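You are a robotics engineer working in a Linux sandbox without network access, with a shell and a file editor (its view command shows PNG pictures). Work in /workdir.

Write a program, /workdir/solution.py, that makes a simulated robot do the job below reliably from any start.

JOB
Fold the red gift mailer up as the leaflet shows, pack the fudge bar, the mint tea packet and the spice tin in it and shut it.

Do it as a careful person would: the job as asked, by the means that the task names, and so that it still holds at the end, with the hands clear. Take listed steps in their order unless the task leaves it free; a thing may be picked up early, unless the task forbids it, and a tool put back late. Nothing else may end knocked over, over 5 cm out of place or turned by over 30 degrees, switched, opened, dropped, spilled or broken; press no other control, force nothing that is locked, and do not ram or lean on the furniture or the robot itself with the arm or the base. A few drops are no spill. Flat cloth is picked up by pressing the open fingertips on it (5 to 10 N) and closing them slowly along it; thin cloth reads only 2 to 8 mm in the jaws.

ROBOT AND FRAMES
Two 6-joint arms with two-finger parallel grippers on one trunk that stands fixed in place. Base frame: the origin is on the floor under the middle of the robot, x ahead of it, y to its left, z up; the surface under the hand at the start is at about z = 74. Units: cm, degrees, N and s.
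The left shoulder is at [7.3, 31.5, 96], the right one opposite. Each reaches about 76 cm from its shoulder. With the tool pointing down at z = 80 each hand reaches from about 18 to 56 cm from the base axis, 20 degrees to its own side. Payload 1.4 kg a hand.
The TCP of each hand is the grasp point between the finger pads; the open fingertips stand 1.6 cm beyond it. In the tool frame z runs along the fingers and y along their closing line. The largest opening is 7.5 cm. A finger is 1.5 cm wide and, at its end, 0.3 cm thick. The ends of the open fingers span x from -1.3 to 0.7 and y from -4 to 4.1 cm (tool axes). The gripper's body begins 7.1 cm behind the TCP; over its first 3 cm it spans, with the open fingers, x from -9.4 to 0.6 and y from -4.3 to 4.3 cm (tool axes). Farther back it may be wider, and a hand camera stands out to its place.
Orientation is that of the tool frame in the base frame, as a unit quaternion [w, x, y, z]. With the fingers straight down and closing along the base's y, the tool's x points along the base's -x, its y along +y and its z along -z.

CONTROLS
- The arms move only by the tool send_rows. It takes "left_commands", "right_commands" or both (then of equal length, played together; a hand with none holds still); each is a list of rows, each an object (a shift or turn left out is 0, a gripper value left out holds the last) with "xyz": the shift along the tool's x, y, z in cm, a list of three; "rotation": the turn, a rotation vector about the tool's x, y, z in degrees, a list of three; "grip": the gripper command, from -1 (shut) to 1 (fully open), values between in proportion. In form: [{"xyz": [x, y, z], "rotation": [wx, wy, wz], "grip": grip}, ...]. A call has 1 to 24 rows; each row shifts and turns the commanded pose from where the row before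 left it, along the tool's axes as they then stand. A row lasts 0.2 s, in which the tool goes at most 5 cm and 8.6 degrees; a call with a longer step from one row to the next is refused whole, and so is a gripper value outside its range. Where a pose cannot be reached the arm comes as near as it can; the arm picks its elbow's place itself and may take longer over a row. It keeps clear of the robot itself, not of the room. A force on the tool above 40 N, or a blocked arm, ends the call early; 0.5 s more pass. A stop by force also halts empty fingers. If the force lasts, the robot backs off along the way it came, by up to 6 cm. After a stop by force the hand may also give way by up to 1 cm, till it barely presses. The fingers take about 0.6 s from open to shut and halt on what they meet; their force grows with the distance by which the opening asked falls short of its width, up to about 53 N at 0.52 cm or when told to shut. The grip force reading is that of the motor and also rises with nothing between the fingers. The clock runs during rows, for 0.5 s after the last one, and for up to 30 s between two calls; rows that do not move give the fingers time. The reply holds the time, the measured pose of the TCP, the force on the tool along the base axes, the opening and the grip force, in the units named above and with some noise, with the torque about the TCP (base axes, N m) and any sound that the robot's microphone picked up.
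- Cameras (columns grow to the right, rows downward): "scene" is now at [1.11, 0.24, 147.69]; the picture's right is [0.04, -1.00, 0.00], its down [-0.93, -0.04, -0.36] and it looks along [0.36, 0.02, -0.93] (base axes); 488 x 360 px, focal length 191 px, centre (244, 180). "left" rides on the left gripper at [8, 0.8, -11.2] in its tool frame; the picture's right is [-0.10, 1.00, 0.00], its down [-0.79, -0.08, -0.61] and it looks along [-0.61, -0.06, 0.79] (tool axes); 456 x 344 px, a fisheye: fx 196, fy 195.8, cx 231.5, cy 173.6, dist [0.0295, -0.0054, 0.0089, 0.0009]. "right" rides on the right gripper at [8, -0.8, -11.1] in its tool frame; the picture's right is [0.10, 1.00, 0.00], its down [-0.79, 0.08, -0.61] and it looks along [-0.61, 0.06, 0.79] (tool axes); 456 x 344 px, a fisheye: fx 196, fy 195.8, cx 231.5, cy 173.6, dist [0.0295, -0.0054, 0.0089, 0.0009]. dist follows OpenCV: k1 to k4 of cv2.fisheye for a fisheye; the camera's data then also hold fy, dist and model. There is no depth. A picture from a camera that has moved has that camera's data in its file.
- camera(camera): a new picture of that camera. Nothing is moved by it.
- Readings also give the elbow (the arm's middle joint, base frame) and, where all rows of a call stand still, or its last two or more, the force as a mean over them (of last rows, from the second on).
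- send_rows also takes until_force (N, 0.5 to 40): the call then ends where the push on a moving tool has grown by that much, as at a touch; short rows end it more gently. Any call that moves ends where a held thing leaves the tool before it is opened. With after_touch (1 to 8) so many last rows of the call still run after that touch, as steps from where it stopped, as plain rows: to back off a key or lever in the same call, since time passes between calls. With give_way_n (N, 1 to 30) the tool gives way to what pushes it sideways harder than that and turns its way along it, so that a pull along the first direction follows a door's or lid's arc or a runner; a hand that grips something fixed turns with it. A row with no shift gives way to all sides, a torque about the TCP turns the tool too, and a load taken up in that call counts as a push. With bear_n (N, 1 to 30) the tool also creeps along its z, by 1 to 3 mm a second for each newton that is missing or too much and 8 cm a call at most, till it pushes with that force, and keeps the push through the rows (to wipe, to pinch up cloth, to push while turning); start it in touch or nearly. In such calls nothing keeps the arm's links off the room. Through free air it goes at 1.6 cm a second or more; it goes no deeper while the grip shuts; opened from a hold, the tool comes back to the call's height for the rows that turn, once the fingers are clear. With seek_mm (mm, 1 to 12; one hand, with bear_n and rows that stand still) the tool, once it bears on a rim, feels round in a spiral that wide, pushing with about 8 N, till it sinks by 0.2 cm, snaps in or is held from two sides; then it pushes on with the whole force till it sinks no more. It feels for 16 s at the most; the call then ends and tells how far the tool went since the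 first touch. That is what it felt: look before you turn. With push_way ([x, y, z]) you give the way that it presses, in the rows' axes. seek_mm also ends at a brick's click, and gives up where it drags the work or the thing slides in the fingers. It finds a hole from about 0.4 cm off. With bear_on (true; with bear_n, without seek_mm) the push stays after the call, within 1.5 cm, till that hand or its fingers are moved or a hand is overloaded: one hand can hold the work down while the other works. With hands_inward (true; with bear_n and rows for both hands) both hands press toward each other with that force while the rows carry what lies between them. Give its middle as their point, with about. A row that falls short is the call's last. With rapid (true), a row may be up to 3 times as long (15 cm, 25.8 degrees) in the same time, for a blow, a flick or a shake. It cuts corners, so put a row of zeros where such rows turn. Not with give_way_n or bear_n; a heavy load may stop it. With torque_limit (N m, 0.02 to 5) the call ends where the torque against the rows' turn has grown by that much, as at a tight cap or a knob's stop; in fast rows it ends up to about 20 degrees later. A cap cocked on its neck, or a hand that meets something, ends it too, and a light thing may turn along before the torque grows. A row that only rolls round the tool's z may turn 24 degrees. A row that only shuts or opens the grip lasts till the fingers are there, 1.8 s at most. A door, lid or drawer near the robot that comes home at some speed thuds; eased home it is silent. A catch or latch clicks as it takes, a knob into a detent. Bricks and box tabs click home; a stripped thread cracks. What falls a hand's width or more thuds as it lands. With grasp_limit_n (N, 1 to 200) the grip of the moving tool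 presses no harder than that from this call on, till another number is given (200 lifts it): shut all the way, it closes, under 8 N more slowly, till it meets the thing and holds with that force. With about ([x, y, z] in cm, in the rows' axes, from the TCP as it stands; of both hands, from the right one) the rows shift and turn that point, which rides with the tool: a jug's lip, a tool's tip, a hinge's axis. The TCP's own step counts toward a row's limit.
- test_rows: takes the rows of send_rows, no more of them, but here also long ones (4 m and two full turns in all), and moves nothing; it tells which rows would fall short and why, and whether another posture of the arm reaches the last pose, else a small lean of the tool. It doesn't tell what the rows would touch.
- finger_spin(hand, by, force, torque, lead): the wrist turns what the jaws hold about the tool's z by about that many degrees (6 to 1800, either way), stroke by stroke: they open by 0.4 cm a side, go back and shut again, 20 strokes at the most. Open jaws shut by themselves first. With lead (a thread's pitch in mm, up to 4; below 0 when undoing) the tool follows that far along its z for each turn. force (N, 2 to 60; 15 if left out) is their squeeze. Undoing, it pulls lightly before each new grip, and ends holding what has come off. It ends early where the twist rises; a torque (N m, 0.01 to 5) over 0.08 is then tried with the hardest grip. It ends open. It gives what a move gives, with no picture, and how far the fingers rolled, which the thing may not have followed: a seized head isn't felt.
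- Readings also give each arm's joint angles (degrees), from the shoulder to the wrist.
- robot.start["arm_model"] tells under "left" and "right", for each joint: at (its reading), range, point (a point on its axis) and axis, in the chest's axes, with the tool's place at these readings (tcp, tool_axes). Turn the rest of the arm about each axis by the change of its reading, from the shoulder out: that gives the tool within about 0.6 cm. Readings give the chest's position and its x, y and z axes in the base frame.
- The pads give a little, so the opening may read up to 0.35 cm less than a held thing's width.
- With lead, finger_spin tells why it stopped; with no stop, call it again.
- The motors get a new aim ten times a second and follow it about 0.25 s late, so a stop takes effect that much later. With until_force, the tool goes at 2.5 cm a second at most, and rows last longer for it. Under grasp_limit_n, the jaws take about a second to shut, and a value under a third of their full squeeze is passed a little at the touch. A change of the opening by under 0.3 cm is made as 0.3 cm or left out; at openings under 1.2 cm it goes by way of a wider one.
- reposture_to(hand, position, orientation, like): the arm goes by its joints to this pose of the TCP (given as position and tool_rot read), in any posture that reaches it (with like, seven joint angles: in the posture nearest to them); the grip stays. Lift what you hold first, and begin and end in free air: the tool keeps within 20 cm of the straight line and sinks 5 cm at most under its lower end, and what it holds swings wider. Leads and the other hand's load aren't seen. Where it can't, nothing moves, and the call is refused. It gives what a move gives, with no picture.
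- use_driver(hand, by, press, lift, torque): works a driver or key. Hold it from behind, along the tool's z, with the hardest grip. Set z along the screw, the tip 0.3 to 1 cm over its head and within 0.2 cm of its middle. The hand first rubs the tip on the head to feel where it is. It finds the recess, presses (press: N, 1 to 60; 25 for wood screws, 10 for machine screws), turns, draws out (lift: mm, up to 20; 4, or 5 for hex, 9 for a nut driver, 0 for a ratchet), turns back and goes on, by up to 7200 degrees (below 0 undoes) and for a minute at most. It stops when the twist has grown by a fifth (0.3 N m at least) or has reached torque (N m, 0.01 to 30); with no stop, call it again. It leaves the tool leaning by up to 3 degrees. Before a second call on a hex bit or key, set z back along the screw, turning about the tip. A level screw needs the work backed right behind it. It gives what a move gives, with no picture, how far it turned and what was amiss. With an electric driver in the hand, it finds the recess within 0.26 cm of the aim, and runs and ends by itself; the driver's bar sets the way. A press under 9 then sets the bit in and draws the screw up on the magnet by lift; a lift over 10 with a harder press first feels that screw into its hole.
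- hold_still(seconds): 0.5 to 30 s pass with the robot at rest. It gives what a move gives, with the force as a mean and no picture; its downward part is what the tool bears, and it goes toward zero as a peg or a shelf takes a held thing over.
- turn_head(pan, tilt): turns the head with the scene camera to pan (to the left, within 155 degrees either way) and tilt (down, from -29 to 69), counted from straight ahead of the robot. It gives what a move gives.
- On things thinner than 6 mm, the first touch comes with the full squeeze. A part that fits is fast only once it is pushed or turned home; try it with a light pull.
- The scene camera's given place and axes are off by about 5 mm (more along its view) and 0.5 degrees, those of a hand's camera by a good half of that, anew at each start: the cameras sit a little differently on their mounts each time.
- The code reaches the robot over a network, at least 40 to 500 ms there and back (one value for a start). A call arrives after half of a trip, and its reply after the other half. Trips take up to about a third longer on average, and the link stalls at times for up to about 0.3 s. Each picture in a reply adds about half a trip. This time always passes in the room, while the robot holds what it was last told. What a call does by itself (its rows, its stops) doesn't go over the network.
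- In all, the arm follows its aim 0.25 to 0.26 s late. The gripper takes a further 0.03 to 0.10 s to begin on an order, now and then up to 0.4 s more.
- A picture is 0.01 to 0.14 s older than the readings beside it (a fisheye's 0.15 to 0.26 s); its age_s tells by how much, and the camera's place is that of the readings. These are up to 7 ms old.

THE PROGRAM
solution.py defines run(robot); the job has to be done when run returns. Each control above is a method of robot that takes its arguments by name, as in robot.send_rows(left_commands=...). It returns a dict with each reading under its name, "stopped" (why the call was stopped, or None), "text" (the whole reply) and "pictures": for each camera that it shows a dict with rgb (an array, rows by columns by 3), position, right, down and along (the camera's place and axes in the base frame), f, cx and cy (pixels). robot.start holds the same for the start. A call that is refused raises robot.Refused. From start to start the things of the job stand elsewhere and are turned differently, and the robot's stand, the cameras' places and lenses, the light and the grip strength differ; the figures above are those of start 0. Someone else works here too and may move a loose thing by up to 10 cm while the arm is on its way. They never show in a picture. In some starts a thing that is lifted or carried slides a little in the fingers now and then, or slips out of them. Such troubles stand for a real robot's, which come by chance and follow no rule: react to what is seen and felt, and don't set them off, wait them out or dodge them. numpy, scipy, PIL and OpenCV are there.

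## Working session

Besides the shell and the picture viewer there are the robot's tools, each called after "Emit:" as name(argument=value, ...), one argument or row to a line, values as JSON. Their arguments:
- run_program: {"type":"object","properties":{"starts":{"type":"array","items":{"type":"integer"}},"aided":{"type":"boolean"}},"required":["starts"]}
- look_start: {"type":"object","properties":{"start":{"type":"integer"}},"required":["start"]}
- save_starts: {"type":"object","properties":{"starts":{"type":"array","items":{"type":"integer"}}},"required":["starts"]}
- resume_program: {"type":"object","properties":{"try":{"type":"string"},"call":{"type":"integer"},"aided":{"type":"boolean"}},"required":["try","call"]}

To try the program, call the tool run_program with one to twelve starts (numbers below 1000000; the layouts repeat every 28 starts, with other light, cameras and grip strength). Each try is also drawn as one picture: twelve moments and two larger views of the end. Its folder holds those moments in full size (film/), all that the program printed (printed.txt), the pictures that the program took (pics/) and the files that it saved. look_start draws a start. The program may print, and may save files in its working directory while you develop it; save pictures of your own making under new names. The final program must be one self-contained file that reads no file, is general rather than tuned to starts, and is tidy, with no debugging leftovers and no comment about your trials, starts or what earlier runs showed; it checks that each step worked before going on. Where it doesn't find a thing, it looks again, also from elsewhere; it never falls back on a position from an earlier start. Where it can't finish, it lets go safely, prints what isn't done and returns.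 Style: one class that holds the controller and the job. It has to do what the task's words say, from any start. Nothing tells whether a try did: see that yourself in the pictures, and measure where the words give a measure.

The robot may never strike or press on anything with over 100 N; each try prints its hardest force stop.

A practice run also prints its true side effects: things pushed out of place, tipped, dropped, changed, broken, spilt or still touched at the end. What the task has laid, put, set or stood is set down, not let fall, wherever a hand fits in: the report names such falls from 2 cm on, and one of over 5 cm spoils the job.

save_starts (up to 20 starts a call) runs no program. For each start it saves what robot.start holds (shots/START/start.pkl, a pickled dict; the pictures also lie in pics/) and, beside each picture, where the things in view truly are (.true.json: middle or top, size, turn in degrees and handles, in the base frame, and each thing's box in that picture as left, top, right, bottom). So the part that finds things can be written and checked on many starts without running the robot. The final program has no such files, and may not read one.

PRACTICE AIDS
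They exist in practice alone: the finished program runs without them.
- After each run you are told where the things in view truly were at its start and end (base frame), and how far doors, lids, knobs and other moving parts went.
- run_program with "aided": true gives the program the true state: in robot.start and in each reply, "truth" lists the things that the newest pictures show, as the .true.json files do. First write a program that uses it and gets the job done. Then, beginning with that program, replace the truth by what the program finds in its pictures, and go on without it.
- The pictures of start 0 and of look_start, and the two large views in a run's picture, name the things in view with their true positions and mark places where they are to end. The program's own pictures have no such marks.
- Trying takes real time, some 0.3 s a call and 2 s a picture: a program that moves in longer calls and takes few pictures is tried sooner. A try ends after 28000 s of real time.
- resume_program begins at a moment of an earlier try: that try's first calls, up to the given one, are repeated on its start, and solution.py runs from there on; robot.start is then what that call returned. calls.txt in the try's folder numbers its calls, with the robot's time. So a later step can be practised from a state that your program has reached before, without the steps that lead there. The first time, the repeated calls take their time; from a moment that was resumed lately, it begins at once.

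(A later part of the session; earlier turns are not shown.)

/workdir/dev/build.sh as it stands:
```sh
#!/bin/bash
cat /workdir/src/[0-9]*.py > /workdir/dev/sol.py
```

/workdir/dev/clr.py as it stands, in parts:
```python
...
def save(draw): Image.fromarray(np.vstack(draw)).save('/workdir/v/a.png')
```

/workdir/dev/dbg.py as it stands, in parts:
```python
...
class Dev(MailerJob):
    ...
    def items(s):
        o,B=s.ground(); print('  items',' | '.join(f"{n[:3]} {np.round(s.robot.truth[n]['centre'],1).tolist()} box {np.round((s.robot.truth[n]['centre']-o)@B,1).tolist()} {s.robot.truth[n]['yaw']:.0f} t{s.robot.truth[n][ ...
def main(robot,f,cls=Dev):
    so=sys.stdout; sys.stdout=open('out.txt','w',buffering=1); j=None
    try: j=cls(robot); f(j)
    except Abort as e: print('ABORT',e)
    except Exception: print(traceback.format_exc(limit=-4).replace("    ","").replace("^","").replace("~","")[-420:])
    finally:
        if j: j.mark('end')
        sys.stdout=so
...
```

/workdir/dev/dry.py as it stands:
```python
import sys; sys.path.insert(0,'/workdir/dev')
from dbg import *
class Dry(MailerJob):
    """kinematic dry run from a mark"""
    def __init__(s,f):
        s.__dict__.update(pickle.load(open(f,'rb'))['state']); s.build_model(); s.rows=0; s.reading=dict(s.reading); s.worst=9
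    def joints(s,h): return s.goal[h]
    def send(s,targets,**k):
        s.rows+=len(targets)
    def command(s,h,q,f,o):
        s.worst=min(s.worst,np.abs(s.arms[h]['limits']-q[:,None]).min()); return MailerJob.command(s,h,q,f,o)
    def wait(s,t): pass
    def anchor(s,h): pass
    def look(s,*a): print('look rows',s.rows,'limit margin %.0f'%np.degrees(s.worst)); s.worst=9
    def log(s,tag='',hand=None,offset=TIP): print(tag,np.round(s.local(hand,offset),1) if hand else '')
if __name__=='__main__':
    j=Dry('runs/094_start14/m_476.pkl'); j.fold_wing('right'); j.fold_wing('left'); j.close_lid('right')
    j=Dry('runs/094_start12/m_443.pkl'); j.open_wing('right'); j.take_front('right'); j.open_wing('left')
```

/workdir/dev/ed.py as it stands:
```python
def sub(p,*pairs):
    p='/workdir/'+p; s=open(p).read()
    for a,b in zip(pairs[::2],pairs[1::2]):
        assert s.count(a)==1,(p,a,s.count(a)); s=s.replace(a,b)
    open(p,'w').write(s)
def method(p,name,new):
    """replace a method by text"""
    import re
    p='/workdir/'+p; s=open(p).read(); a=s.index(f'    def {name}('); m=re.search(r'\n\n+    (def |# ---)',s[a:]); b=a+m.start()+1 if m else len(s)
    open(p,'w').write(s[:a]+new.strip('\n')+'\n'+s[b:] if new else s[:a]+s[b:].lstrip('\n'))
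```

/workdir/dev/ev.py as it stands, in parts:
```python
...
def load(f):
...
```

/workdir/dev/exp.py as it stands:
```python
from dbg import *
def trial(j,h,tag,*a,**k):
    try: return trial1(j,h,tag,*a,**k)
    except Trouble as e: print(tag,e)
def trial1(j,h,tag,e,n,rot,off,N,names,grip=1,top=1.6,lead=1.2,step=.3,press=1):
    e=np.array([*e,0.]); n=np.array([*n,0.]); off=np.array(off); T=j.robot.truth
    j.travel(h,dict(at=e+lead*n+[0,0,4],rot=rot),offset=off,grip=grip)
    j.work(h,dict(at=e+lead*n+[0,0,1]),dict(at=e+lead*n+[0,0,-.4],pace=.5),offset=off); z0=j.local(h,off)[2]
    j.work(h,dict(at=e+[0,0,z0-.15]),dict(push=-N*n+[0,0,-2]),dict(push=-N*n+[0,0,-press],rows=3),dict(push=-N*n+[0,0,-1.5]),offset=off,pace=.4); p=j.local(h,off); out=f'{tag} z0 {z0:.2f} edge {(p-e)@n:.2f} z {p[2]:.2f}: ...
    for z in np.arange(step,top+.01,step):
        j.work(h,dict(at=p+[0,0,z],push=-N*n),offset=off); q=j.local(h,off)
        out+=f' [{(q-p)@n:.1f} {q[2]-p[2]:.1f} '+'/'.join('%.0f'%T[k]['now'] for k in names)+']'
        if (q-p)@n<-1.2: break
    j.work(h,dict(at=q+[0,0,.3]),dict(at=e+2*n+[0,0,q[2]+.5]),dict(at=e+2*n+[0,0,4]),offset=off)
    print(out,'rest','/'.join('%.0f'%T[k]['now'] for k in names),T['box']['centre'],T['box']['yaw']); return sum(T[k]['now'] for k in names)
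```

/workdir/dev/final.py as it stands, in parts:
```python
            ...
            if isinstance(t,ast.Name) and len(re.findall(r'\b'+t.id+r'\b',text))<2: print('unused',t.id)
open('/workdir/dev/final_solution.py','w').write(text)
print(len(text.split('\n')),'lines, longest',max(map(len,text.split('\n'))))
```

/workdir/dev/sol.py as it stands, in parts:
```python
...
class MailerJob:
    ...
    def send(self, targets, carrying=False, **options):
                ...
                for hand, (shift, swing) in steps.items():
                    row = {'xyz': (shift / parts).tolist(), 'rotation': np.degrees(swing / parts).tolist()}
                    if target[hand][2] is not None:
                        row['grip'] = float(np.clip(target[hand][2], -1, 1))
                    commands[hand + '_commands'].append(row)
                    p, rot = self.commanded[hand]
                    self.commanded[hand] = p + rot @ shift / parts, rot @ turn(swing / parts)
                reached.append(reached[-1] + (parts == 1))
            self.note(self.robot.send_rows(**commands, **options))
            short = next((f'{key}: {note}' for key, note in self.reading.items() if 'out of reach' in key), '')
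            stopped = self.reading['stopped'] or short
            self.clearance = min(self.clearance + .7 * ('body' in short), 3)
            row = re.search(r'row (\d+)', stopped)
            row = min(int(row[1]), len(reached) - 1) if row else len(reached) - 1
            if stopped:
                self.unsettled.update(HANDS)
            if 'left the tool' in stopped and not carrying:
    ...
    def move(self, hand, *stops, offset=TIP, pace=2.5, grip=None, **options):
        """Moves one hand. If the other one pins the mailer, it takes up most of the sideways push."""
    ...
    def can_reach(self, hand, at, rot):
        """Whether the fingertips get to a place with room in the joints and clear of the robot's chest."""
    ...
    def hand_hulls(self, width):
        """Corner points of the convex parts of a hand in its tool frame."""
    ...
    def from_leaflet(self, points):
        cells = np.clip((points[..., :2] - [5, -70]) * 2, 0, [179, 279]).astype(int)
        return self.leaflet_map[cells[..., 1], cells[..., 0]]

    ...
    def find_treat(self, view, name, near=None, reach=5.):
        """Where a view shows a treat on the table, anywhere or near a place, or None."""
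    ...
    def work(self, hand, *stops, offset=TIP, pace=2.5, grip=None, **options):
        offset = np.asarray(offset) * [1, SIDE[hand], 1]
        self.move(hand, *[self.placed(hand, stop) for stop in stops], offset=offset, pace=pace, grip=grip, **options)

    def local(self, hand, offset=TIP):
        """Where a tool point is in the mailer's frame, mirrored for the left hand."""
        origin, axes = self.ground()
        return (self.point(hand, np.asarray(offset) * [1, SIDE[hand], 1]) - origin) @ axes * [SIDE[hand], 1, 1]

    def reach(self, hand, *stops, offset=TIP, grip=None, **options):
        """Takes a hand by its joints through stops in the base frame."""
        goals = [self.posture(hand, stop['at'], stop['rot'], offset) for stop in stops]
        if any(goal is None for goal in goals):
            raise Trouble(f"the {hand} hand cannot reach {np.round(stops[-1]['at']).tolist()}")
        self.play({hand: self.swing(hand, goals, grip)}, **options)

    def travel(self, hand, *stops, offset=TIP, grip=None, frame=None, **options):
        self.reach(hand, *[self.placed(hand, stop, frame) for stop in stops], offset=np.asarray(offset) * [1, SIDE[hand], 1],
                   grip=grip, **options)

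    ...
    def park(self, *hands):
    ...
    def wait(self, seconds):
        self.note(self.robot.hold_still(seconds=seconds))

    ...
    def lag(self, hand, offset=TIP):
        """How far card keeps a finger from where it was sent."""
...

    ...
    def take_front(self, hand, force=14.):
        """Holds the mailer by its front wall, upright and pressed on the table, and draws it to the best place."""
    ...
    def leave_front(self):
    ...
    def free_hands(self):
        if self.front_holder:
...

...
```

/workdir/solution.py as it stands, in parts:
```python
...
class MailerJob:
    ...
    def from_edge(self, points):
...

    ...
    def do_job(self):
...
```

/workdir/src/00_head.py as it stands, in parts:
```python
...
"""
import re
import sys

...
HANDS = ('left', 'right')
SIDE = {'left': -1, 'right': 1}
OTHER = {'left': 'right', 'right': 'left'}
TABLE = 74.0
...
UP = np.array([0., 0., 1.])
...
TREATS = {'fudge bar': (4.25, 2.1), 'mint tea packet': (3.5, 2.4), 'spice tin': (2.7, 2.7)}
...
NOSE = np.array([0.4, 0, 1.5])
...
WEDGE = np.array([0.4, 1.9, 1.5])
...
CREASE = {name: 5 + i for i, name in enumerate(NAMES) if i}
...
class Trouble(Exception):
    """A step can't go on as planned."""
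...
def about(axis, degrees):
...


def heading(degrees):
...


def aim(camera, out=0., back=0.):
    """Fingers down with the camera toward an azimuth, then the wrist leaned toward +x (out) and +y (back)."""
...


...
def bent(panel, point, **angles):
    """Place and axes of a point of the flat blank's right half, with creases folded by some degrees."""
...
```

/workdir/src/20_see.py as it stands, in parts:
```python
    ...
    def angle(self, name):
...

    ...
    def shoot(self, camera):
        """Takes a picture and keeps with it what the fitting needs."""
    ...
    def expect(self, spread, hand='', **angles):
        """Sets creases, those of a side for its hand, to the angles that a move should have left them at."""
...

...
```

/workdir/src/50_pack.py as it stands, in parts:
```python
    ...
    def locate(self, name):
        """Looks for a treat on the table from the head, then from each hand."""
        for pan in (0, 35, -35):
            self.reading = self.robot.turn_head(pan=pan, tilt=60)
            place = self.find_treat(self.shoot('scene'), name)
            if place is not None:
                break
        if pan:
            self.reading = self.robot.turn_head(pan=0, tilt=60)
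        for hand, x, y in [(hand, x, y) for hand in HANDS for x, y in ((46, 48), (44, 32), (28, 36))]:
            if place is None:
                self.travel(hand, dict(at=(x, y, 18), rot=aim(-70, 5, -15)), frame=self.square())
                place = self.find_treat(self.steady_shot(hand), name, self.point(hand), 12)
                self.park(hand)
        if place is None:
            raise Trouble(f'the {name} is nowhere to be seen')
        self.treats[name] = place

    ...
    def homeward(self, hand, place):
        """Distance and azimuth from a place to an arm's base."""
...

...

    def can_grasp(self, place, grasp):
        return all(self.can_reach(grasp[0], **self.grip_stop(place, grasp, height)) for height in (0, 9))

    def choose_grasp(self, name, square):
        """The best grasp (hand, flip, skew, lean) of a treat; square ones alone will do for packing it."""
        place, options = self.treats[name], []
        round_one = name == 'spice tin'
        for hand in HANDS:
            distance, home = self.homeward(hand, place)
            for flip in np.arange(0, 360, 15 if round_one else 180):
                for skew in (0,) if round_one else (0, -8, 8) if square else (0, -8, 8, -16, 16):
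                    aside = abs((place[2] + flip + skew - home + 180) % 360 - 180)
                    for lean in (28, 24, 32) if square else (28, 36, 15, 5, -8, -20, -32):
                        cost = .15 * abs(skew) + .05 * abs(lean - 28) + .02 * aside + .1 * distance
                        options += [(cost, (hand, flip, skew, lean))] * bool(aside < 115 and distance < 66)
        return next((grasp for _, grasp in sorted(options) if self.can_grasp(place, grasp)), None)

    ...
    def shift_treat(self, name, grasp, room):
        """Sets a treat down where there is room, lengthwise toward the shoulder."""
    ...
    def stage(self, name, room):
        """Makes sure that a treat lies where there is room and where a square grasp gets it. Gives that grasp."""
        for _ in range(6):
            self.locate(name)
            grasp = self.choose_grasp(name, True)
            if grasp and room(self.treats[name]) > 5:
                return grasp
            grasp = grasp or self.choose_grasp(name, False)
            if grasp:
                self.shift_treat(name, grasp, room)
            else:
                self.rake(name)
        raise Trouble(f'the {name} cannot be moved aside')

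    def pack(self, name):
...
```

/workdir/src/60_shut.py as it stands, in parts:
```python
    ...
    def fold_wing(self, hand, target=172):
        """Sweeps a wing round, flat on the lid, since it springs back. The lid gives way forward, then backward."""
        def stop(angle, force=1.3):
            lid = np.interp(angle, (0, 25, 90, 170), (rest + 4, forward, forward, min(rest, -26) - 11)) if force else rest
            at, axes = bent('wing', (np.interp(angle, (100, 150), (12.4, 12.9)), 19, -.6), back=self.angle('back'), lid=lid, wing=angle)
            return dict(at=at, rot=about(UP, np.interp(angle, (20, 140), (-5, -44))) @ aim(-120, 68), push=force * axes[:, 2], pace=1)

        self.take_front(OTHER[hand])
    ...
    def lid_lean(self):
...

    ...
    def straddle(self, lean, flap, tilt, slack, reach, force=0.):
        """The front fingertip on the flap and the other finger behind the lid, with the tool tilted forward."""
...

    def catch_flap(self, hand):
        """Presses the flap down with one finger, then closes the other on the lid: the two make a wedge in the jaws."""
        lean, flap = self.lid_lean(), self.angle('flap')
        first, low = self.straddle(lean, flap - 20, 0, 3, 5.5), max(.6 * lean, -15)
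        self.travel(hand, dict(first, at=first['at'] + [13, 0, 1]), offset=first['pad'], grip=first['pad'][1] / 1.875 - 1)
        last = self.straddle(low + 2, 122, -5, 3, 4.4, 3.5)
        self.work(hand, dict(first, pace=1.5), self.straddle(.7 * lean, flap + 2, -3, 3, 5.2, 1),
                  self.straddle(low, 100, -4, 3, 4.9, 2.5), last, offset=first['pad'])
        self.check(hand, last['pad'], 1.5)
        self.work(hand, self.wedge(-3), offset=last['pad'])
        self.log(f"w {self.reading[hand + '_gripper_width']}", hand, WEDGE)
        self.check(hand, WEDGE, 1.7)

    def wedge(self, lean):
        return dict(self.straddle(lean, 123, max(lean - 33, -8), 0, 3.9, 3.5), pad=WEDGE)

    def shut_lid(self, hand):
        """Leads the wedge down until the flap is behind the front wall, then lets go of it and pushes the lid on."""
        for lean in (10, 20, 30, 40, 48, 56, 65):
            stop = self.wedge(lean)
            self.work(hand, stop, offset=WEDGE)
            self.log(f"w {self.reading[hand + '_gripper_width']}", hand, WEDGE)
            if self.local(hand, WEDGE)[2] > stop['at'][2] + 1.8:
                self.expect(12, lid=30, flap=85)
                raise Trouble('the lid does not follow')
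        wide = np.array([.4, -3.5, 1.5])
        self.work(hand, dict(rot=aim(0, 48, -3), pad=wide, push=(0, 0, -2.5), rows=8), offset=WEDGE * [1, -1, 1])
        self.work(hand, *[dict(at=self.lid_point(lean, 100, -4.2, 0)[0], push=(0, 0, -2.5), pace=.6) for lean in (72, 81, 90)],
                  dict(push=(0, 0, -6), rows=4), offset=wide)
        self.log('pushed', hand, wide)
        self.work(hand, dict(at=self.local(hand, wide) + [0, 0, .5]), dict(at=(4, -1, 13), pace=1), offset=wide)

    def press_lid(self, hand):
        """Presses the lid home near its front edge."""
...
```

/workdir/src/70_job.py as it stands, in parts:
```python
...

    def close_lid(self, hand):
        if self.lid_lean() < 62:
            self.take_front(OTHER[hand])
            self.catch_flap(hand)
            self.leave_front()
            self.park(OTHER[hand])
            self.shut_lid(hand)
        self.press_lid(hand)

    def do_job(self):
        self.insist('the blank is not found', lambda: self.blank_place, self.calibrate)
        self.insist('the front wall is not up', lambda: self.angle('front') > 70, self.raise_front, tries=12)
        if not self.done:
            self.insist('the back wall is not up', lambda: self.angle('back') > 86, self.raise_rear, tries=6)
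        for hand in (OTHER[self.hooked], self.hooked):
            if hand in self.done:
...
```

View /workdir/v/a.png

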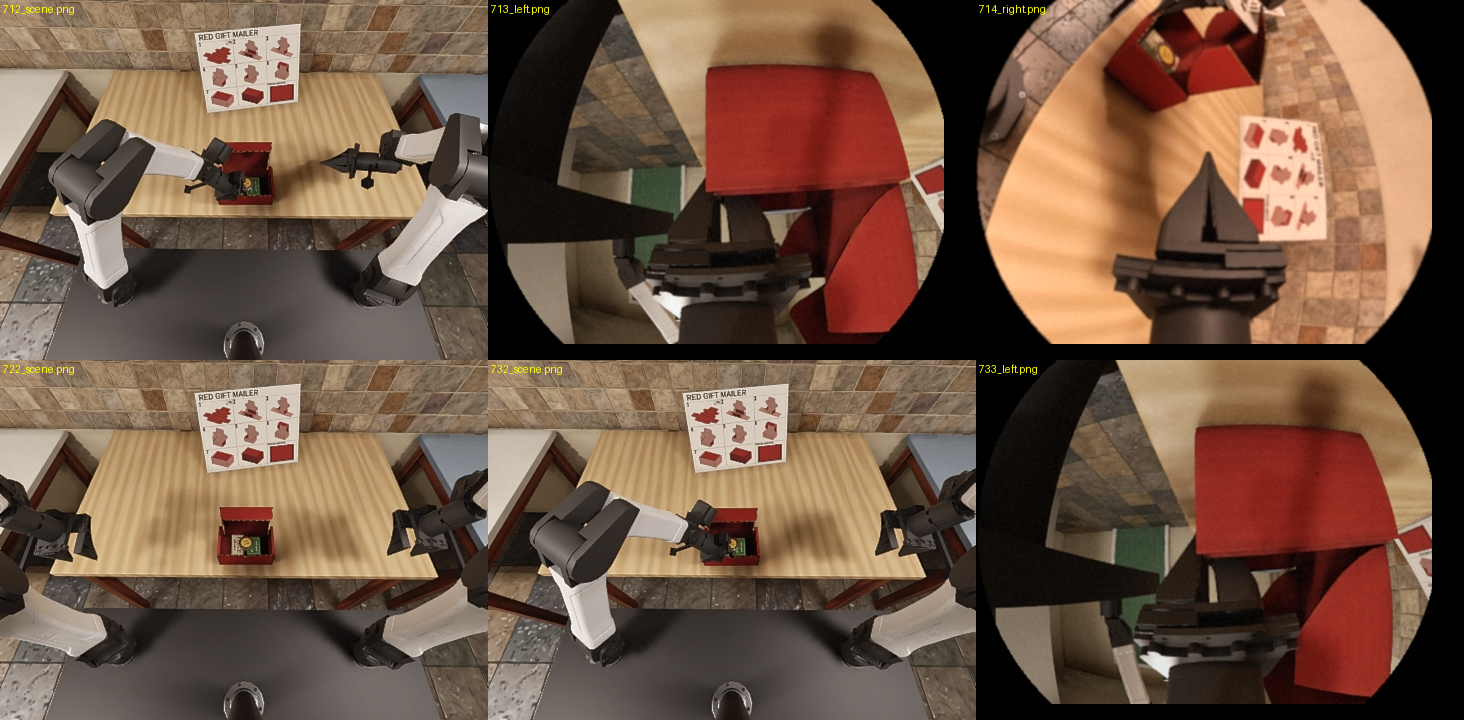

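```bash
cd /workdir; cat > dev/crops.py <<'EOF'
import sys,glob
from PIL import Image, ImageDraw
d,a,b=sys.argv[1],int(sys.argv[2]),int(sys.argv[3])
fs=[f for f in sorted(glob.glob(f'runs/{d}/pics/*_scene.png')) if a<=int(f.split('/')[-1][:3])<=b]
box=(184,110,304,220); k=2; cols=6
W=Image.new('RGB',(240*cols,220*((len(fs)+cols-1)//cols)))
for i,f in enumerate(fs):
    im=Image.open(f).convert('RGB').crop(box).resize((240,220),Image.LANCZOS); ImageDraw.Draw(im).text((3,3),f.split('/')[-1][:3],fill=(255,255,0)); W.paste(im,(i%cols*240,i//cols*220))
W.save('v/a.png')
EOF
python3 dev/crops.py 099_start34 560 725; sed -n 540,664p runs/099_start34/calls.txt | cut -c1-110 | awk '{printf "%s | ", $0} END {print ""}' | sed 's/send_rows/S/g; s/camera/C/g; s/hold_still/H/g; s/ s / /g'
```

```text
540 1135.4 C | 541 1136.0 C | 542 1136.6 C | 543 1138.6 S | 544 1140.0 S | 545 1142.8 S | 546 1147.3 S | 547 1148.7 turn_head | 548 1149.1 C | 549 1152.0 S | 550 1153.3 S | 551 1154.4 S | 552 1154.8 C | 553 1156.3 S | 554 1157.4 S | 555 1157.8 C | 556 1160.6 S | 557 1161.8 S | 558 1165.3 S | 559 1167.2 H | 560 1170.7 S | 561 1172.1 H | 562 1172.4 C | 563 1173.0 C | 564 1178.4 S | 565 1180.6 S | 566 1181.9 S | 567 1186.8 S | 568 1189.3 S | 569 1189.7 C | 570 1191.3 turn_head | 571 1191.7 C | 572 1194.1 S | 573 1195.4 S | 574 1196.5 S | 575 1196.8 C | 576 1198.3 S | 577 1199.4 S | 578 1199.8 C | 579 1202.5 S | 580 1203.8 S | 581 1207.6 S | 582 1209.4 H | 583 1213.1 S | 584 1214.5 H | 585 1214.9 C | 586 1215.5 C | 587 1221.4 S | 588 1223.9 S | 589 1225.2 S | 590 1230.9 S | 591 1232.0 S | 592 1234.4 S | 593 1234.8 C | 594 1236.5 turn_head | 595 1236.8 C | 596 1239.1 S | 597 1240.4 S | 598 1241.5 S | 599 1241.9 C | 600 1243.3 S | 601 1244.4 S | 602 1244.8 C | 603 1247.5 S | 604 1248.8 S | 605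 1252.0 S | 606 1253.8 H | 607 1257.9 S | 608 1259.3 H | 609 1259.7 C | 610 1260.2 C | 611 1265.4 S | 612 1267.7 S | 613 1269.0 S | 614 1274.1 S | 615 1276.5 S | 616 1276.9 C | 617 1280.8 S | 618 1282.2 H | 619 1282.6 C | 620 1283.2 C | 621 1286.7 S | 622 1288.0 S | 623 1289.3 S | 624 1290.7 S | 625 1292.1 H | 626 1292.5 C | 627 1293.0 C | 628 1296.6 S | 629 1301.9 S | 630 1304.4 S | 631 1310.3 H | 632 1313.0 S | 633 1314.8 S | 634 1316.2 H | 635 1316.6 C | 636 1317.2 C | 637 1317.8 C | 638 1319.7 S | 639 1324.2 S | 640 1326.7 S | 641 1332.6 H | 642 1335.7 S | 643 1337.5 S | 644 1338.9 H | 645 1339.3 C | 646 1339.8 C | 647 1340.4 C | 648 1342.6 S | 649 1347.9 S | 650 1350.4 S | 651 1356.3 H | 652 1359.0 S | 653 1360.9 S | 654 1362.2 H | 655 1362.6 C | 656 1363.2 C | 657 1363.8 C | 658 1365.9 S | 659 1367.1 S | 660 1369.9 S | 661 1373.6 S | 662 1377.3 S | 663 1378.7 H | 664 1379.1 C | 
```

View /workdir/v/a.png

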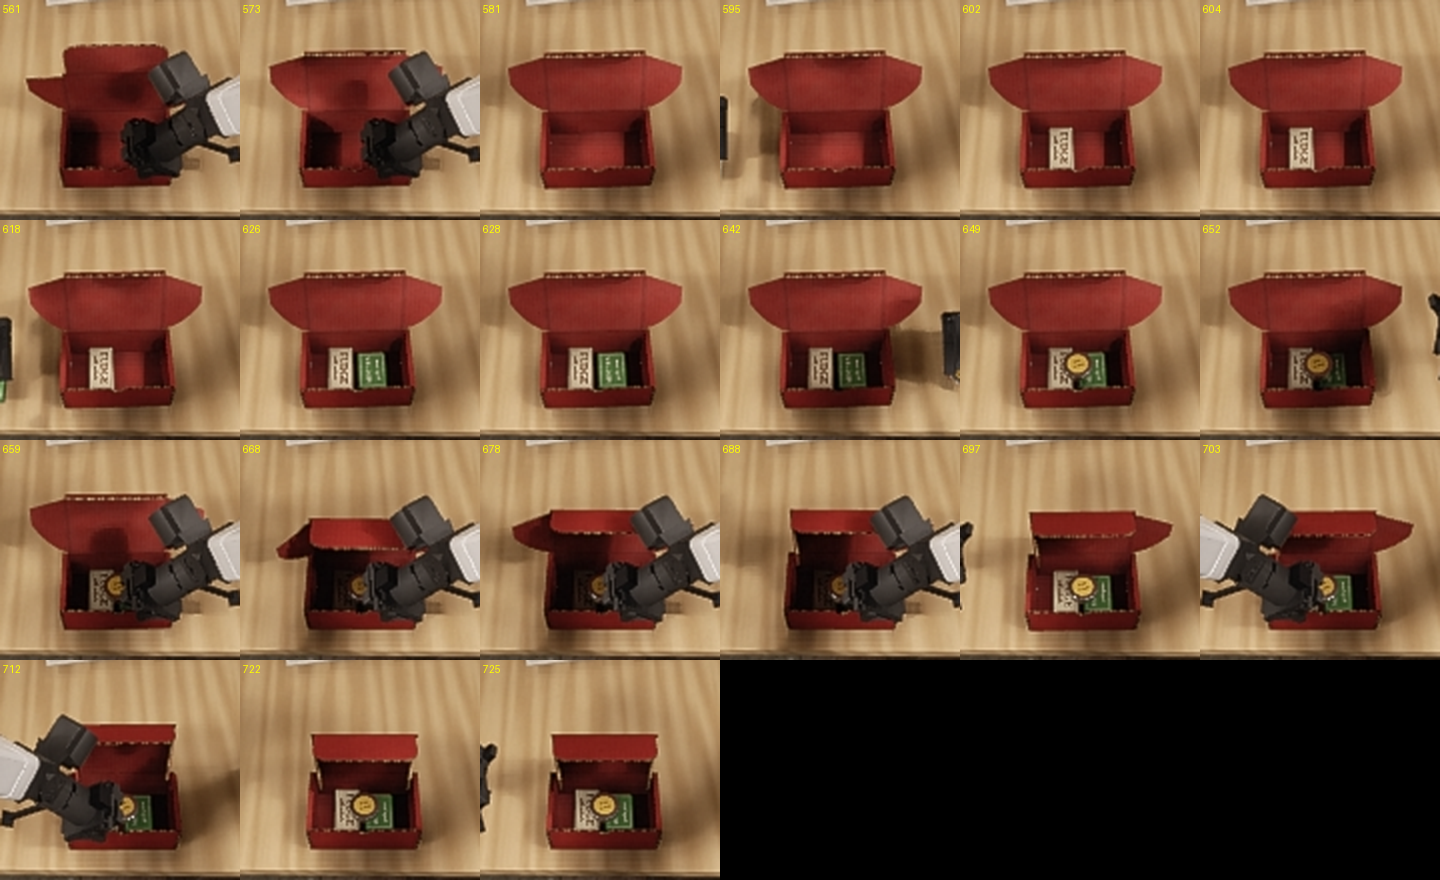

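```bash
cd /workdir; for d in runs/098_start* runs/097_start*; do echo "$d: $(grep -A6 'wing is not folded' $d/out.txt | grep -E ' half | over |L fold_wing' | sed -E 's/^[0-9]+ (half|over) d ([^ ]+) at ([^ ]+).* (lid=[-0-9]+).*/\1 \2>\3 \4/; s/^[0-9]+ L fold_wing.*(lid=[-0-9]+).*/end \1/' | tr '\n' '|')"; done 2>/dev/null | cut -c1-330; grep -A8 'wing is not folded' runs/098_start12/out.txt | cut -c1-250 | head -12
```

```text
runs/098_start12: half -7.8,3.2,14.5>-7.8,2.7,14.3 lid=-20|over -3.6,8.1,13.1>-3.8,7.9,12.8 lid=-32|half 7.5,3.3,14.5>7.1,3.3,14.2 lid=-21|over 3.6,8.1,13.1>3.5,8.2,12.8 lid=-32|
runs/098_start14: half -7.8,3.5,14.6>-7.8,3.6,14.5 lid=-23|over -3.6,8.3,13.0>-3.8,8.3,12.3 lid=-37|half 7.5,3.6,14.6>7.3,3.6,14.6 lid=-24|over 3.6,8.3,13.0>3.6,8.4,12.9 lid=-37|
runs/098_start15: half -7.5,3.7,14.6>-7.3,3.5,14.6 lid=-24|over -3.6,8.4,13.0>-3.6,8.4,12.7 lid=-38|half 7.8,3.5,14.6>7.9,3.5,14.5 lid=-11|over 3.6,8.4,13.0>3.9,8.5,13.0 lid=-32|
runs/098_start17: 
runs/098_start18: half -7.7,3.4,14.6>-7.7,3.2,14.6 lid=-22|over -3.6,8.2,13.0>-3.7,8.1,12.6 lid=-34|half 7.5,3.5,14.6>7.3,3.2,14.4 lid=-23|over 3.6,8.2,13.1>3.5,8.2,12.8 lid=-33|
runs/098_start20: half -7.5,3.5,14.6>-7.4,3.4,14.3 lid=-23|over -3.6,8.2,13.1>-3.5,8.1,12.5 lid=-35|half 7.8,3.3,14.5>7.7,3.1,14.3 lid=-22|over 3.6,8.2,13.1>3.7,8.3,13.0 lid=-35|
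runs/098_start21: half -7.5,3.6,14.6>-7.6,3.6,14.6 lid=-23|over -3.6,8.3,13.0>-3.9,8.4,12.7 lid=-37|half 7.7,3.4,14.5>7.8,3.2,14.5 lid=-22|over 3.6,8.2,13.1>3.9,8.1,12.7 lid=-36|
runs/098_start23: half -7.7,3.3,14.5>-7.8,3.0,14.5 lid=-21|over -3.6,8.1,13.1>-3.9,8.1,12.9 lid=-34|half 7.5,3.3,14.5>7.2,2.9,14.5 lid=-24|over 3.6,8.0,13.1>3.7,7.8,12.8 lid=-33|
runs/098_start24: half -7.8,3.7,14.6>-7.7,3.5,14.4 lid=-25|over -3.6,8.5,13.0>-3.8,8.2,12.2 lid=-38|half 7.5,3.7,14.6>7.3,3.6,14.7 lid=-25|over 3.6,8.4,13.0>3.7,8.4,12.6 lid=-37|
runs/098_start25: 
runs/098_start26: half -7.7,3.3,14.5>-7.6,3.1,14.4 lid=-21|over -3.6,8.1,13.1>-3.9,8.1,12.6 lid=-33|half 7.5,3.4,14.5>7.2,3.3,14.2 lid=-22|over 3.6,8.1,13.1>3.6,8.1,12.6 lid=-33|
runs/098_start4: half -7.7,3.5,14.6>-7.7,3.3,14.4 lid=-23|over -3.6,8.3,13.0>-3.7,8.2,12.5 lid=-36|half 7.5,3.7,14.6>7.4,3.6,14.6 lid=-23|over 3.6,8.4,13.0>3.8,8.5,12.8 lid=-37|
runs/097_start12: 
505 >> the left wing is not folded | 39.8,0.6,74.1 -90 t0 front=92 back=86 lid=-16 flap=67? lfe=90? lbe=90? lw=-11 lo=90 lt=80 li=99 rfe=90 rbe=90? ro=90 rt=80 ri=99
== 505 call 505 t=970.0
509 L take_front<fold_wing [flap-4] | 39.8,0.6,74.1 -90 t0 front=91 back=89 lid=-25 flap=70 lfe=90? lbe=90? lw=-10? lo=90 lt=80 li=99 rfe=90 rbe=90? ro=90 rt=80 ri=99
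515 L take_front<fold_wing [flap-4] | 40.3,0.7,74.1 -91 t0 front=91 back=89 lid=-25 flap=70 lfe=90? lbe=90? lw=-11 lo=90 lt=80 li=99 rfe=90? rbe=90? ro=90 rt=80 ri=99
515 front held 0.22 d 3.6,-6.2,4.2 at 3.3,-5.5,3.6 F -1,1,16 | 40.3,0.7,74.1 -91 t0 front=91 back=89 lid=-25 flap=70 lfe=90? lbe=90? lw=-11 lo=90 lt=80 li=99 rfe=90? rbe=90? ro=90 rt=80 ri=99
517 half d -7.8,3.2,14.5 at -7.8,2.7,14.3 F -2,5,-4 | 40.3,0.7,74.1 -91 t0 front=91 back=90 lid=-20 flap=70 lfe=90? lbe=90? lw=98 lo=90 lt=80 li=99 rfe=90? rbe=90? ro=90 rt=80 ri=99
518 over d -3.6,8.1,13.1 at -3.8,7.9,12.8 F -3,-5,4 | 40.3,0.7,74.1 -91 t0 front=91 back=88 lid=-32 flap=70 lfe=90? lbe=90? lw=169 lo=90 lt=80 li=99 rfe=90? rbe=90? ro=90 rt=80 ri=99
525 L fold_wing<step2 [lw+5] | 40.3,0.7,74.1 -91 t0 front=91 back=89 lid=-25 flap=70 lfe=90? lbe=90? lw=100 lo=90 lt=80 li=99 rfe=90? rbe=90? ro=90 rt=80 ri=99
525 >> the right wing is not folded | 40.3,0.7,74.1 -91 t0 front=91 back=89 lid=-25 flap=70 lfe=90? lbe=90? lw=100 lo=90 lt=80 li=99 rfe=90? rbe=90? ro=90 rt=80 ri=99
== 525 call 525 t=1007.4
533 L take_front<fold_wing [lw+4] | 41.0,0.9,74.1 -91 t0 front=91 back=89 lid=-25 flap=70 lfe=90? lbe=90? lw=100 lo=90 lt=80 li=99 rfe=89? rbe=90? ro=90 rt=80 ri=99
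540 L take_front<fold_wing [lw+5] | 39.2,-0.1,74.1 -90 t0 front=91 back=89 lid=-24 flap=70 lfe=90? lbe=90? lw=100 lo=90 lt=80 li=99 rfe=89? rbe=90? ro=90 rt=80 ri=99
```

```bash
cd /workdir; cat > /tmp/e4.py <<'EOF'
import sys; sys.path.insert(0,'/workdir/dev')
from ed import *
sub('src/60_shut.py',
"""            at, axes = bent('wing', (np.interp(angle, (100, 150), (12.4, 12.9)), 19, -.6), back=self.angle('back'), lid=lid, wing=angle)
            return dict(at=at, rot=about(UP, np.interp(angle, (20, 140), (-5, -44))) @ aim(-120, 68), push=force * axes[:, 2], pace=1)
""",
"""            spot = np.interp(angle, (100, 150), (12.6, 12.9)), np.interp(angle, (60, 130), (18.2, 19)), -.6
            at, axes = bent('wing', spot, back=self.angle('back'), lid=lid, wing=angle)
            yaw = np.interp(angle, (-5, 45, 140), (-5, -32, -44))
            return dict(at=at, rot=about(UP, yaw) @ aim(-120, 68), push=force * axes[:, 2], pace=1)
""")
method('src/60_shut.py','catch_flap','''    def catch_flap(self, hand):
        """Presses the flap down with one finger, then closes the other on the lid: the two make a wedge in the jaws.

        Gives the lean that the lid then has.
        """
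        lean, flap = self.lid_lean(), self.angle('flap')
        low, tilt = np.clip(lean + 9, -15, 36), np.clip(lean - 10, 0, 20)
        first, last = self.straddle(lean, flap - 20, tilt, 3, 5.5), self.straddle(low + 2, 122, tilt - 5, 3, 4.4, 3.5)
        self.travel(hand, dict(first, at=first['at'] + [13, 0, 1]), offset=first['pad'], grip=first['pad'][1] / 1.875 - 1)
        self.work(hand, dict(first, pace=1.5), self.straddle(min(lean + 7.5, 42), flap + 2, tilt - 3, 3, 5.2, 1),
                  self.straddle(low, 100, tilt - 4, 3, 4.9, 2.5), last, offset=first['pad'])
        self.log('caught', hand, last['pad'])
        self.check_lid(hand, low, self.lag(hand, last['pad']) < 1.8)
        self.work(hand, self.wedge(low + 12), offset=last['pad'])
        self.log(f"w {self.reading[hand + '_gripper_width']}", hand, WEDGE)
        self.check_lid(hand, low + 12, self.lag(hand, WEDGE) < 1.8)
        return low + 12

    def check_lid(self, hand, lean, follows):
        """Lets go of the lid, upward, unless it follows the hand."""
        if not follows:
            at = self.local(hand)
            self.work(hand, dict(at=at, grip=1, rows=3), dict(at=at + [3, 0, 5], pace=1), dict(at=at + [16, 0, 7]))
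            self.expect(12, lid=.62 * lean - 8, flap=80)
            raise Trouble('the lid does not follow')
''')
sub('src/60_shut.py',
"    def shut_lid(self, hand):","    def shut_lid(self, hand, start):",
"        for lean in (10, 20, 30, 40, 48, 56, 65):\n","        for lean in [lean for lean in (10, 20, 30, 40, 48, 56, 65) if lean > start + 3]:\n",
"""            if self.local(hand, WEDGE)[2] > stop['at'][2] + 1.8:
                self.expect(12, lid=30, flap=85)
                raise Trouble('the lid does not follow')
""","""            self.check_lid(hand, lean, self.local(hand, WEDGE)[2] < stop['at'][2] + 1.8)
""")
method('src/70_job.py','close_lid','''    def close_lid(self, hand):
        """Shuts the lid. The other hand holds the box as long as the lid leans back and leaves it room."""
        if self.lid_lean() < 62:
            if self.lid_lean() < -14:
                self.take_front(OTHER[hand])
            elif self.front_holder:
                self.free_hands()
                self.look(1)
            lean = self.catch_flap(hand)
            if self.front_holder:
                self.leave_front()
                self.park(OTHER[hand])
            self.shut_lid(hand, lean)
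        self.press_lid(hand)
''')
sub('src/50_pack.py',
'''        """Looks for a treat on the table from the head, then from each hand."""
        for pan in (0, 35, -35):
            self.reading = self.robot.turn_head(pan=pan, tilt=60)
            place = self.find_treat(self.shoot('scene'), name)
            if place is not None:
                break
''','''        """Looks for a treat on the table from the head, then from each hand. Keeps track of the others too."""
        for pan in (0, 35, -35):
            self.reading = self.robot.turn_head(pan=pan, tilt=60)
            view = self.shoot('scene')
            place = self.find_treat(view, name)
            if place is not None:
                break
        for other in self.treats.keys() - {name}:
            seen = self.find_treat(view, other, self.treats[other], 10)
            if seen is not None:
                self.treats[other] = seen
''',
'''    def can_grasp(self, place, grasp):
''','''    def is_free(self, name, yaw):
        """Whether the open fingers come down clear of the other treats."""
        fingers = np.array([(x, y) for x in (-1.5, 0, 1.5) for y in (-4.1, 4.1)]) @ about(UP, -yaw)[:2, :2] + self.treats[name][:2]
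        return all((np.abs((fingers - place[:2]) @ about(UP, place[2])[:2, :2]) - TREATS[other]).max(1).min() > .8
                   for other, place in self.treats.items() if other != name)

    def can_grasp(self, place, grasp):
''',
'''                    for lean in (28, 24, 32) if square else (28, 36, 15, 5, -8, -20, -32):
                        cost = .15 * abs(skew) + .05 * abs(lean - 28) + .02 * aside + .1 * distance
                        options += [(cost, (hand, flip, skew, lean))] * bool(aside < 115 and distance < 66)
''','''                    if aside < 115 and distance < 66 and self.is_free(name, place[2] + flip + skew):
                        options += [(.15 * abs(skew) + .05 * abs(lean - 28) + .02 * aside + .1 * distance, (hand, flip, skew, lean))
                                    for lean in ((28, 24, 32) if square else (28, 36, 15, 5, -8, -20, -32))]
''',
'''        for _ in range(6):
            self.locate(name)''','''        for _ in range(8):
            self.locate(name)''',
'''            else:
                self.rake(name)
''','''            elif not self.make_way(name, room):
                self.rake(name)
''')
method('src/50_pack.py','rake','''    def rake_way(self, name):
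        """The hand, azimuth and length for raking a treat: toward a shoulder, or lengthwise if it is near already."""
        place = self.treats[name]
        hand = min(HANDS, key=lambda hand: self.homeward(hand, place))
        distance, home = self.homeward(hand, place)
        if distance > 55:
            return hand, home, distance - 51
        return hand, home + (place[2] - home + 90) % 180 - 90, 12

    def make_way(self, name, room):
        """Moves off another treat that lies beside this one, or where it is to be raked. Tells whether it did."""
        def apart(at):
            return np.linalg.norm(path - at[:2], axis=1).min()

        _, way, length = self.rake_way(name)
        path = self.treats[name][:2] + np.linspace(0, length, 9)[:, None] * heading(way)[:2]
        for other, place in self.treats.items():
            grasp = other != name and apart(place) < 11 and self.choose_grasp(other, False)
            if grasp:
                self.log(f'make way: {other}')
                self.shift_treat(other, grasp, lambda at: min(room(at), apart(at) - 6))
                return True
        return False

    def rake(self, name):
        """Draws a treat along the table, with the shut fingers over its far edge."""
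        def stop(beyond, height):
            return dict(at=np.array([*place[:2], TABLE + height]) - (depth + beyond) * heading(way), rot=rot)

        place, (hand, way, length) = self.treats[name], self.rake_way(name)
        depth = min(TREATS[name] / (np.abs(heading(way - place[2])[:2]) + 1e-6))
        for beyond, lean, side in itertools.product((3, 2, 1, 0), (40, 50, 60, 25, 10), (1, -1)):
            rot = about(heading(way + 90), lean) @ aim(way + 90 * side * SIDE[hand])
            body = stop(beyond, 0)['at'] + np.vstack(self.hand_hulls(0)) @ rot.T
            if self.from_leaflet(body).min() > 1 and all(self.can_reach(hand, **stop(*at)) for at in ((beyond, 1), (beyond, 5), (-length, 1))):
                self.reach(hand, stop(beyond - 6, 10), offset=NOSE, grip=-1)
                self.move(hand, stop(beyond, 4), dict(stop(beyond, .7), pace=.6), dict(stop(-length, .7), pace=1), offset=NOSE)
                self.log(f'raked {beyond} {lean} {way:.0f} {length:.0f}', hand, NOSE)
                self.move(hand, stop(2 - length, 3), stop(2 - length, 11), offset=NOSE)
                return self.park(hand)
        raise Trouble(f'the {name} is out of reach')
''')
sub('src/00_head.py',"import re\n","import itertools\nimport re\n")
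EOF
python3 /tmp/e4.py; bash dev/build.sh; python3 dev/final.py
cat > /tmp/d.py <<'EOF'
import sys; sys.path.insert(0,'/workdir/dev')
from dry import *
import glob
def mk(f):
    j=Dry(f); j.packed=set(); return j
j=mk('runs/098_start12/m_505.pkl'); j.fold_wing('left'); j.fold_wing('right')
for lid in (-25,-8,5,20,35,55):
    j=mk('runs/098_start12/m_525.pkl'); j.fold_wing('right'); j.x[CREASE['lid']]=np.radians(lid); j.log=lambda *a:None; print('LID',lid)
    try: j.close_lid('right')
    except Trouble as e: print('T',e)
j=mk('runs/098_start12/m_505.pkl'); j.free_hands(); j.pick=lambda n,g:print('pick',n,g) or True; j.carry=lambda h,n,*s:print('carry to',np.round(s[-1].get('at',0),1)) or True; j.log=lambda t,*a:print(t)
room=lambda at:abs(at[1])-17
for T in ({'fudge bar':[57.4,39.6,-71],'mint tea packet':[52.6,36,19]},{'fudge bar':[74.4,42,-56],'mint tea packet':[51.4,32.5,89]},{'fudge bar':[50,39.6,0],'mint tea packet':[50,35,0]},{'fudge bar':[50,39.6,90],'mint tea packet':[45.4,39,90]},{'fudge bar':[40,39.6,45],'mint tea packet':[43.4,36.2,45]}):
    j.treats={k:np.array(v,float) for k,v in T.items()}; print(T,[j.choose_grasp(n,False) for n in T],j.rake_way('fudge bar'))
    if not j.make_way('fudge bar',room):
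        try: j.rake('fudge bar')
        except Trouble as e: print('T',e)
EOF
python3 /tmp/d.py
```

```text
1986 lines, longest 143
look rows 13 limit margin 28
look rows 29 limit margin 46
front held 7.45 [ 3.2 -5.8  4.2]
half [ 7.7  2.9 14.3]
over [ 3.6  8.  13.1]
look rows 82 limit margin 9
look rows 122 limit margin 26
look rows 138 limit margin 42
front held 7.5 [ 3.2 -5.8  4.2]
half [ 7.4  2.8 14.2]
over [ 3.6  7.9 13.2]
look rows 191 limit margin 8
look rows 40 limit margin 24
look rows 56 limit margin 41
front held 0.0 [ 3.2 -5.9  4.2]
half [ 7.4  3.  14.3]
over [ 3.6  8.  13.2]
look rows 109 limit margin 7
LID -25
look rows 253 limit margin 12
look rows 40 limit margin 24
look rows 56 limit margin 41
front held 0.0 [ 3.2 -5.9  4.2]
half [ 7.4  3.  14.3]
over [ 3.6  8.  13.2]
look rows 109 limit margin 7
LID -8
look rows 137 limit margin 26
look rows 241 limit margin 18
look rows 40 limit margin 24
look rows 56 limit margin 41
front held 0.0 [ 3.2 -5.9  4.2]
half [ 7.4  3.  14.3]
over [ 3.6  8.  13.2]
look rows 109 limit margin 7
LID 5
look rows 137 limit margin 26
look rows 237 limit margin 23
look rows 40 limit margin 24
look rows 56 limit margin 41
front held 0.0 [ 3.2 -5.9  4.2]
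half [ 7.4  3.  14.3]
over [ 3.6  8.  13.2]
look rows 109 limit margin 7
LID 20
look rows 137 limit margin 26
look rows 233 limit margin 28
look rows 40 limit margin 24
look rows 56 limit margin 41
front held 0.0 [ 3.2 -5.9  4.2]
half [ 7.4  3.  14.3]
over [ 3.6  8.  13.2]
look rows 109 limit margin 7
LID 35
look rows 137 limit margin 26
look rows 231 limit margin 29
look rows 40 limit margin 24
look rows 56 limit margin 41
front held 0.0 [ 3.2 -5.9  4.2]
half [ 7.4  3.  14.3]
over [ 3.6  8.  13.2]
look rows 109 limit margin 7
LID 55
look rows 137 limit margin 26
look rows 230 limit margin 29
{'fudge bar': [57.4, 39.6, -71], 'mint tea packet': [52.6, 36, 19]} [None, ('left', np.int64(180), 0, 28)] ('left', np.float64(-251.0), 12)
make way: mint tea packet
pick mint tea packet ('left', np.int64(180), 0, 28)
carry to [45.  33.  77.5]
carry to 0
set
{'fudge bar': [74.4, 42, -56], 'mint tea packet': [51.4, 32.5, 89]} [None, ('left', np.int64(180), 0, 28)] ('left', np.float64(-170.06177188020396), 18.472476564464003)
make way: mint tea packet
pick mint tea packet ('left', np.int64(180), 0, 28)
carry to [45.  30.  77.5]
carry to 0
set
{'fudge bar': [50, 39.6, 0], 'mint tea packet': [50, 35, 0]} [None, None] ('left', np.float64(-180.00000000000003), 12)
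raked 3 40 -180 12
{'fudge bar': [50, 39.6, 90], 'mint tea packet': [45.4, 39, 90]} [None, None] ('left', np.float64(-90.00000000000003), 12)
raked 3 40 -90 12
{'fudge bar': [40, 39.6, 45], 'mint tea packet': [43.4, 36.2, 45]} [None, None] ('left', np.float64(-135.0), 12)
raked 3 40 -135 12
```

```bash
cd /workdir; cat > /tmp/e5.py <<'EOF'
import sys; sys.path.insert(0,'/workdir/dev')
from ed import *
sub('src/50_pack.py',
"""        return hand, home + (place[2] - home + 90) % 180 - 90, 12
""","""        way = home + (place[2] - home + 90) % 180 - 90
        return hand, way + 180 * (self.from_edge(place + 11 * heading(way)) < 6), 11
""",
"(40, 50, 60, 25, 10), (1, -1)","(40, 50, 60, 25, 10, -15), (1, -1)",
"""            if self.from_leaflet(body).min() > 1 and all(self.can_reach(hand, **stop(*at)) for at in ((beyond, 1), (beyond, 5), (-length, 1))):
""","""            ends = stop(beyond, 1), stop(beyond, 5), stop(-length, 1)
            if self.from_leaflet(body).min() > 1 and all(self.can_reach(hand, **end) for end in ends):
""")
EOF
python3 /tmp/e5.py; bash dev/build.sh; python3 dev/final.py; grep -h raked runs/09[5-8]*/out.txt | cut -c1-60
cat > /tmp/d.py <<'EOF'
import sys; sys.path.insert(0,'/workdir/dev')
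from dry import *
for d,n,p in (('098_start25','fudge bar',[74.4,42,-56]),('098_start4',None,None),('098_start12','mint tea packet',[70.3,13.3,30]),('098_start12','fudge bar',[65.7,34.7,-103])):
    fs=sorted(glob.glob(f'runs/{d}/m_0*.pkl')); j=Dry(fs[1]); j.packed=set(); j.log=lambda t,*a:print(t)
    if n is None:
        T=pickle.load(open(fs[1],'rb'))['truth']; n=max(TREATS,key=lambda k:np.hypot(*T[k]['centre'][:2])); p=[*T[n]['centre'][:2],T[n]['yaw']]
    j.treats={n:np.array(p,float)}; print(n,p,j.choose_grasp(n,False))
    try: j.rake(n)
    except Trouble as e: print(e)
EOF
python3 /tmp/d.py
cat > dev/stub2.py <<'EOF'
import sys; sys.path.insert(0,'/workdir/dev')
from exp import *
LAY={4:(42,14,-111),5:(42,-4,-69),6:(48,-15,-140),9:(45,-10,-86),10:(48,1,-3),11:(42,-6,-52),12:(42,2,-96),15:(46,-12,-16),16:(38,10,-97),19:(47,1,160),25:(40,9,-83),24:(34,10,138)}
ABORT={5:10,9:10,10:30,11:30,12:48,15:40,16:20,19:65}
class Inj(Dev):
    lay=None; abort=None; block=False
    def calibrate(s):
        Dev.calibrate(s); s.lay=min(LAY,key=lambda k:np.abs(np.array(LAY[k])-[*s.x[:2],(np.degrees(s.x[5])+180)%360-180]).sum()); s.abort=ABORT.get(s.lay); s.block=s.lay in(4,16,24); print('LAYOUT',s.lay)
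    def check_lid(s,hand,lean,follows):
        if s.abort is not None and lean>=s.abort and sys._getframe(1).f_code.co_name=='shut_lid': s.abort=None; follows=False; print('INJECT',lean)
        Dev.check_lid(s,hand,lean,follows)
    def is_free(s,n,y): return Dev.is_free(s,n,y) and not(s.block and len(s.done)==2 and n!='spice tin')
    def make_way(s,n,room): return False if s.lay==25 and not s.done and s.rake_way(n)[2]>11.5 else Dev.make_way(s,n,room)
    def rake(s,n):
        if len(s.done)==2: s.block=False
        Dev.rake(s,n); s.shoot('scene'); s.items()
    def pack(s,n): Dev.pack(s,n); s.items()
def job(j): j.patience=4; j.do_job()
def run(robot): main(robot,job,Inj)
EOF
cp dev/stub2.py solution.py
```

```text
1988 lines, longest 137
88 raked 2 60 d -28.1,22.2,0.7 at -28.0,23.0,1.8 F -1,3,-4 |
88 raked 3 40 d -25.2,10.8,0.7 at -25.6,11.6,1.6 F -3,5,-2 |
fudge bar [74.4, 42, -56] None
raked 2 60 -170 18
mint tea packet [67.7, 33.7, -96.0] None
raked 3 40 -177 11
mint tea packet [70.3, 13.3, 30] None
the mint tea packet is out of reach
fudge bar [65.7, 34.7, -103] None
raked 3 40 -176 9
```

```bash
cd /workdir; ls -d runs/*_start6 | tail -3; cat > /tmp/d.py <<'EOF'
import sys; sys.path.insert(0,'/workdir/dev')
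from dry import *
d=sorted(glob.glob('runs/*_start6'))[-1]
for f in sorted(glob.glob(d+'/m_[0-9]*.pkl'))[1:2]:
    j=Dry(f); j.packed=set(); j.log=lambda t,*a:print(t); j.unsettled=set(); j.clearance=0
    n='mint tea packet'; j.treats={n:np.array([70.3,13.3,30]),'fudge bar':np.array([53,24.5,93])}; print(f,j.choose_grasp(n,False),j.rake_way(n))
    try: j.rake(n)
    except Trouble as e: print(e)
EOF
python3 /tmp/d.py; grep -h raked runs/*_start6/out.txt | cut -c1-80
```

```text
runs/071_start6
runs/091_start6
runs/091_start6/m_036.pkl None ('left', np.float64(165.42628451372502), 15.447983415601115)
raked 2 50 165 15
87 raked 3 60 d -28.1,-16.4,0.7 at -28.6,-15.7,2.0 F -3,3,-4 | 48.0,-14.6,74.1 -
```

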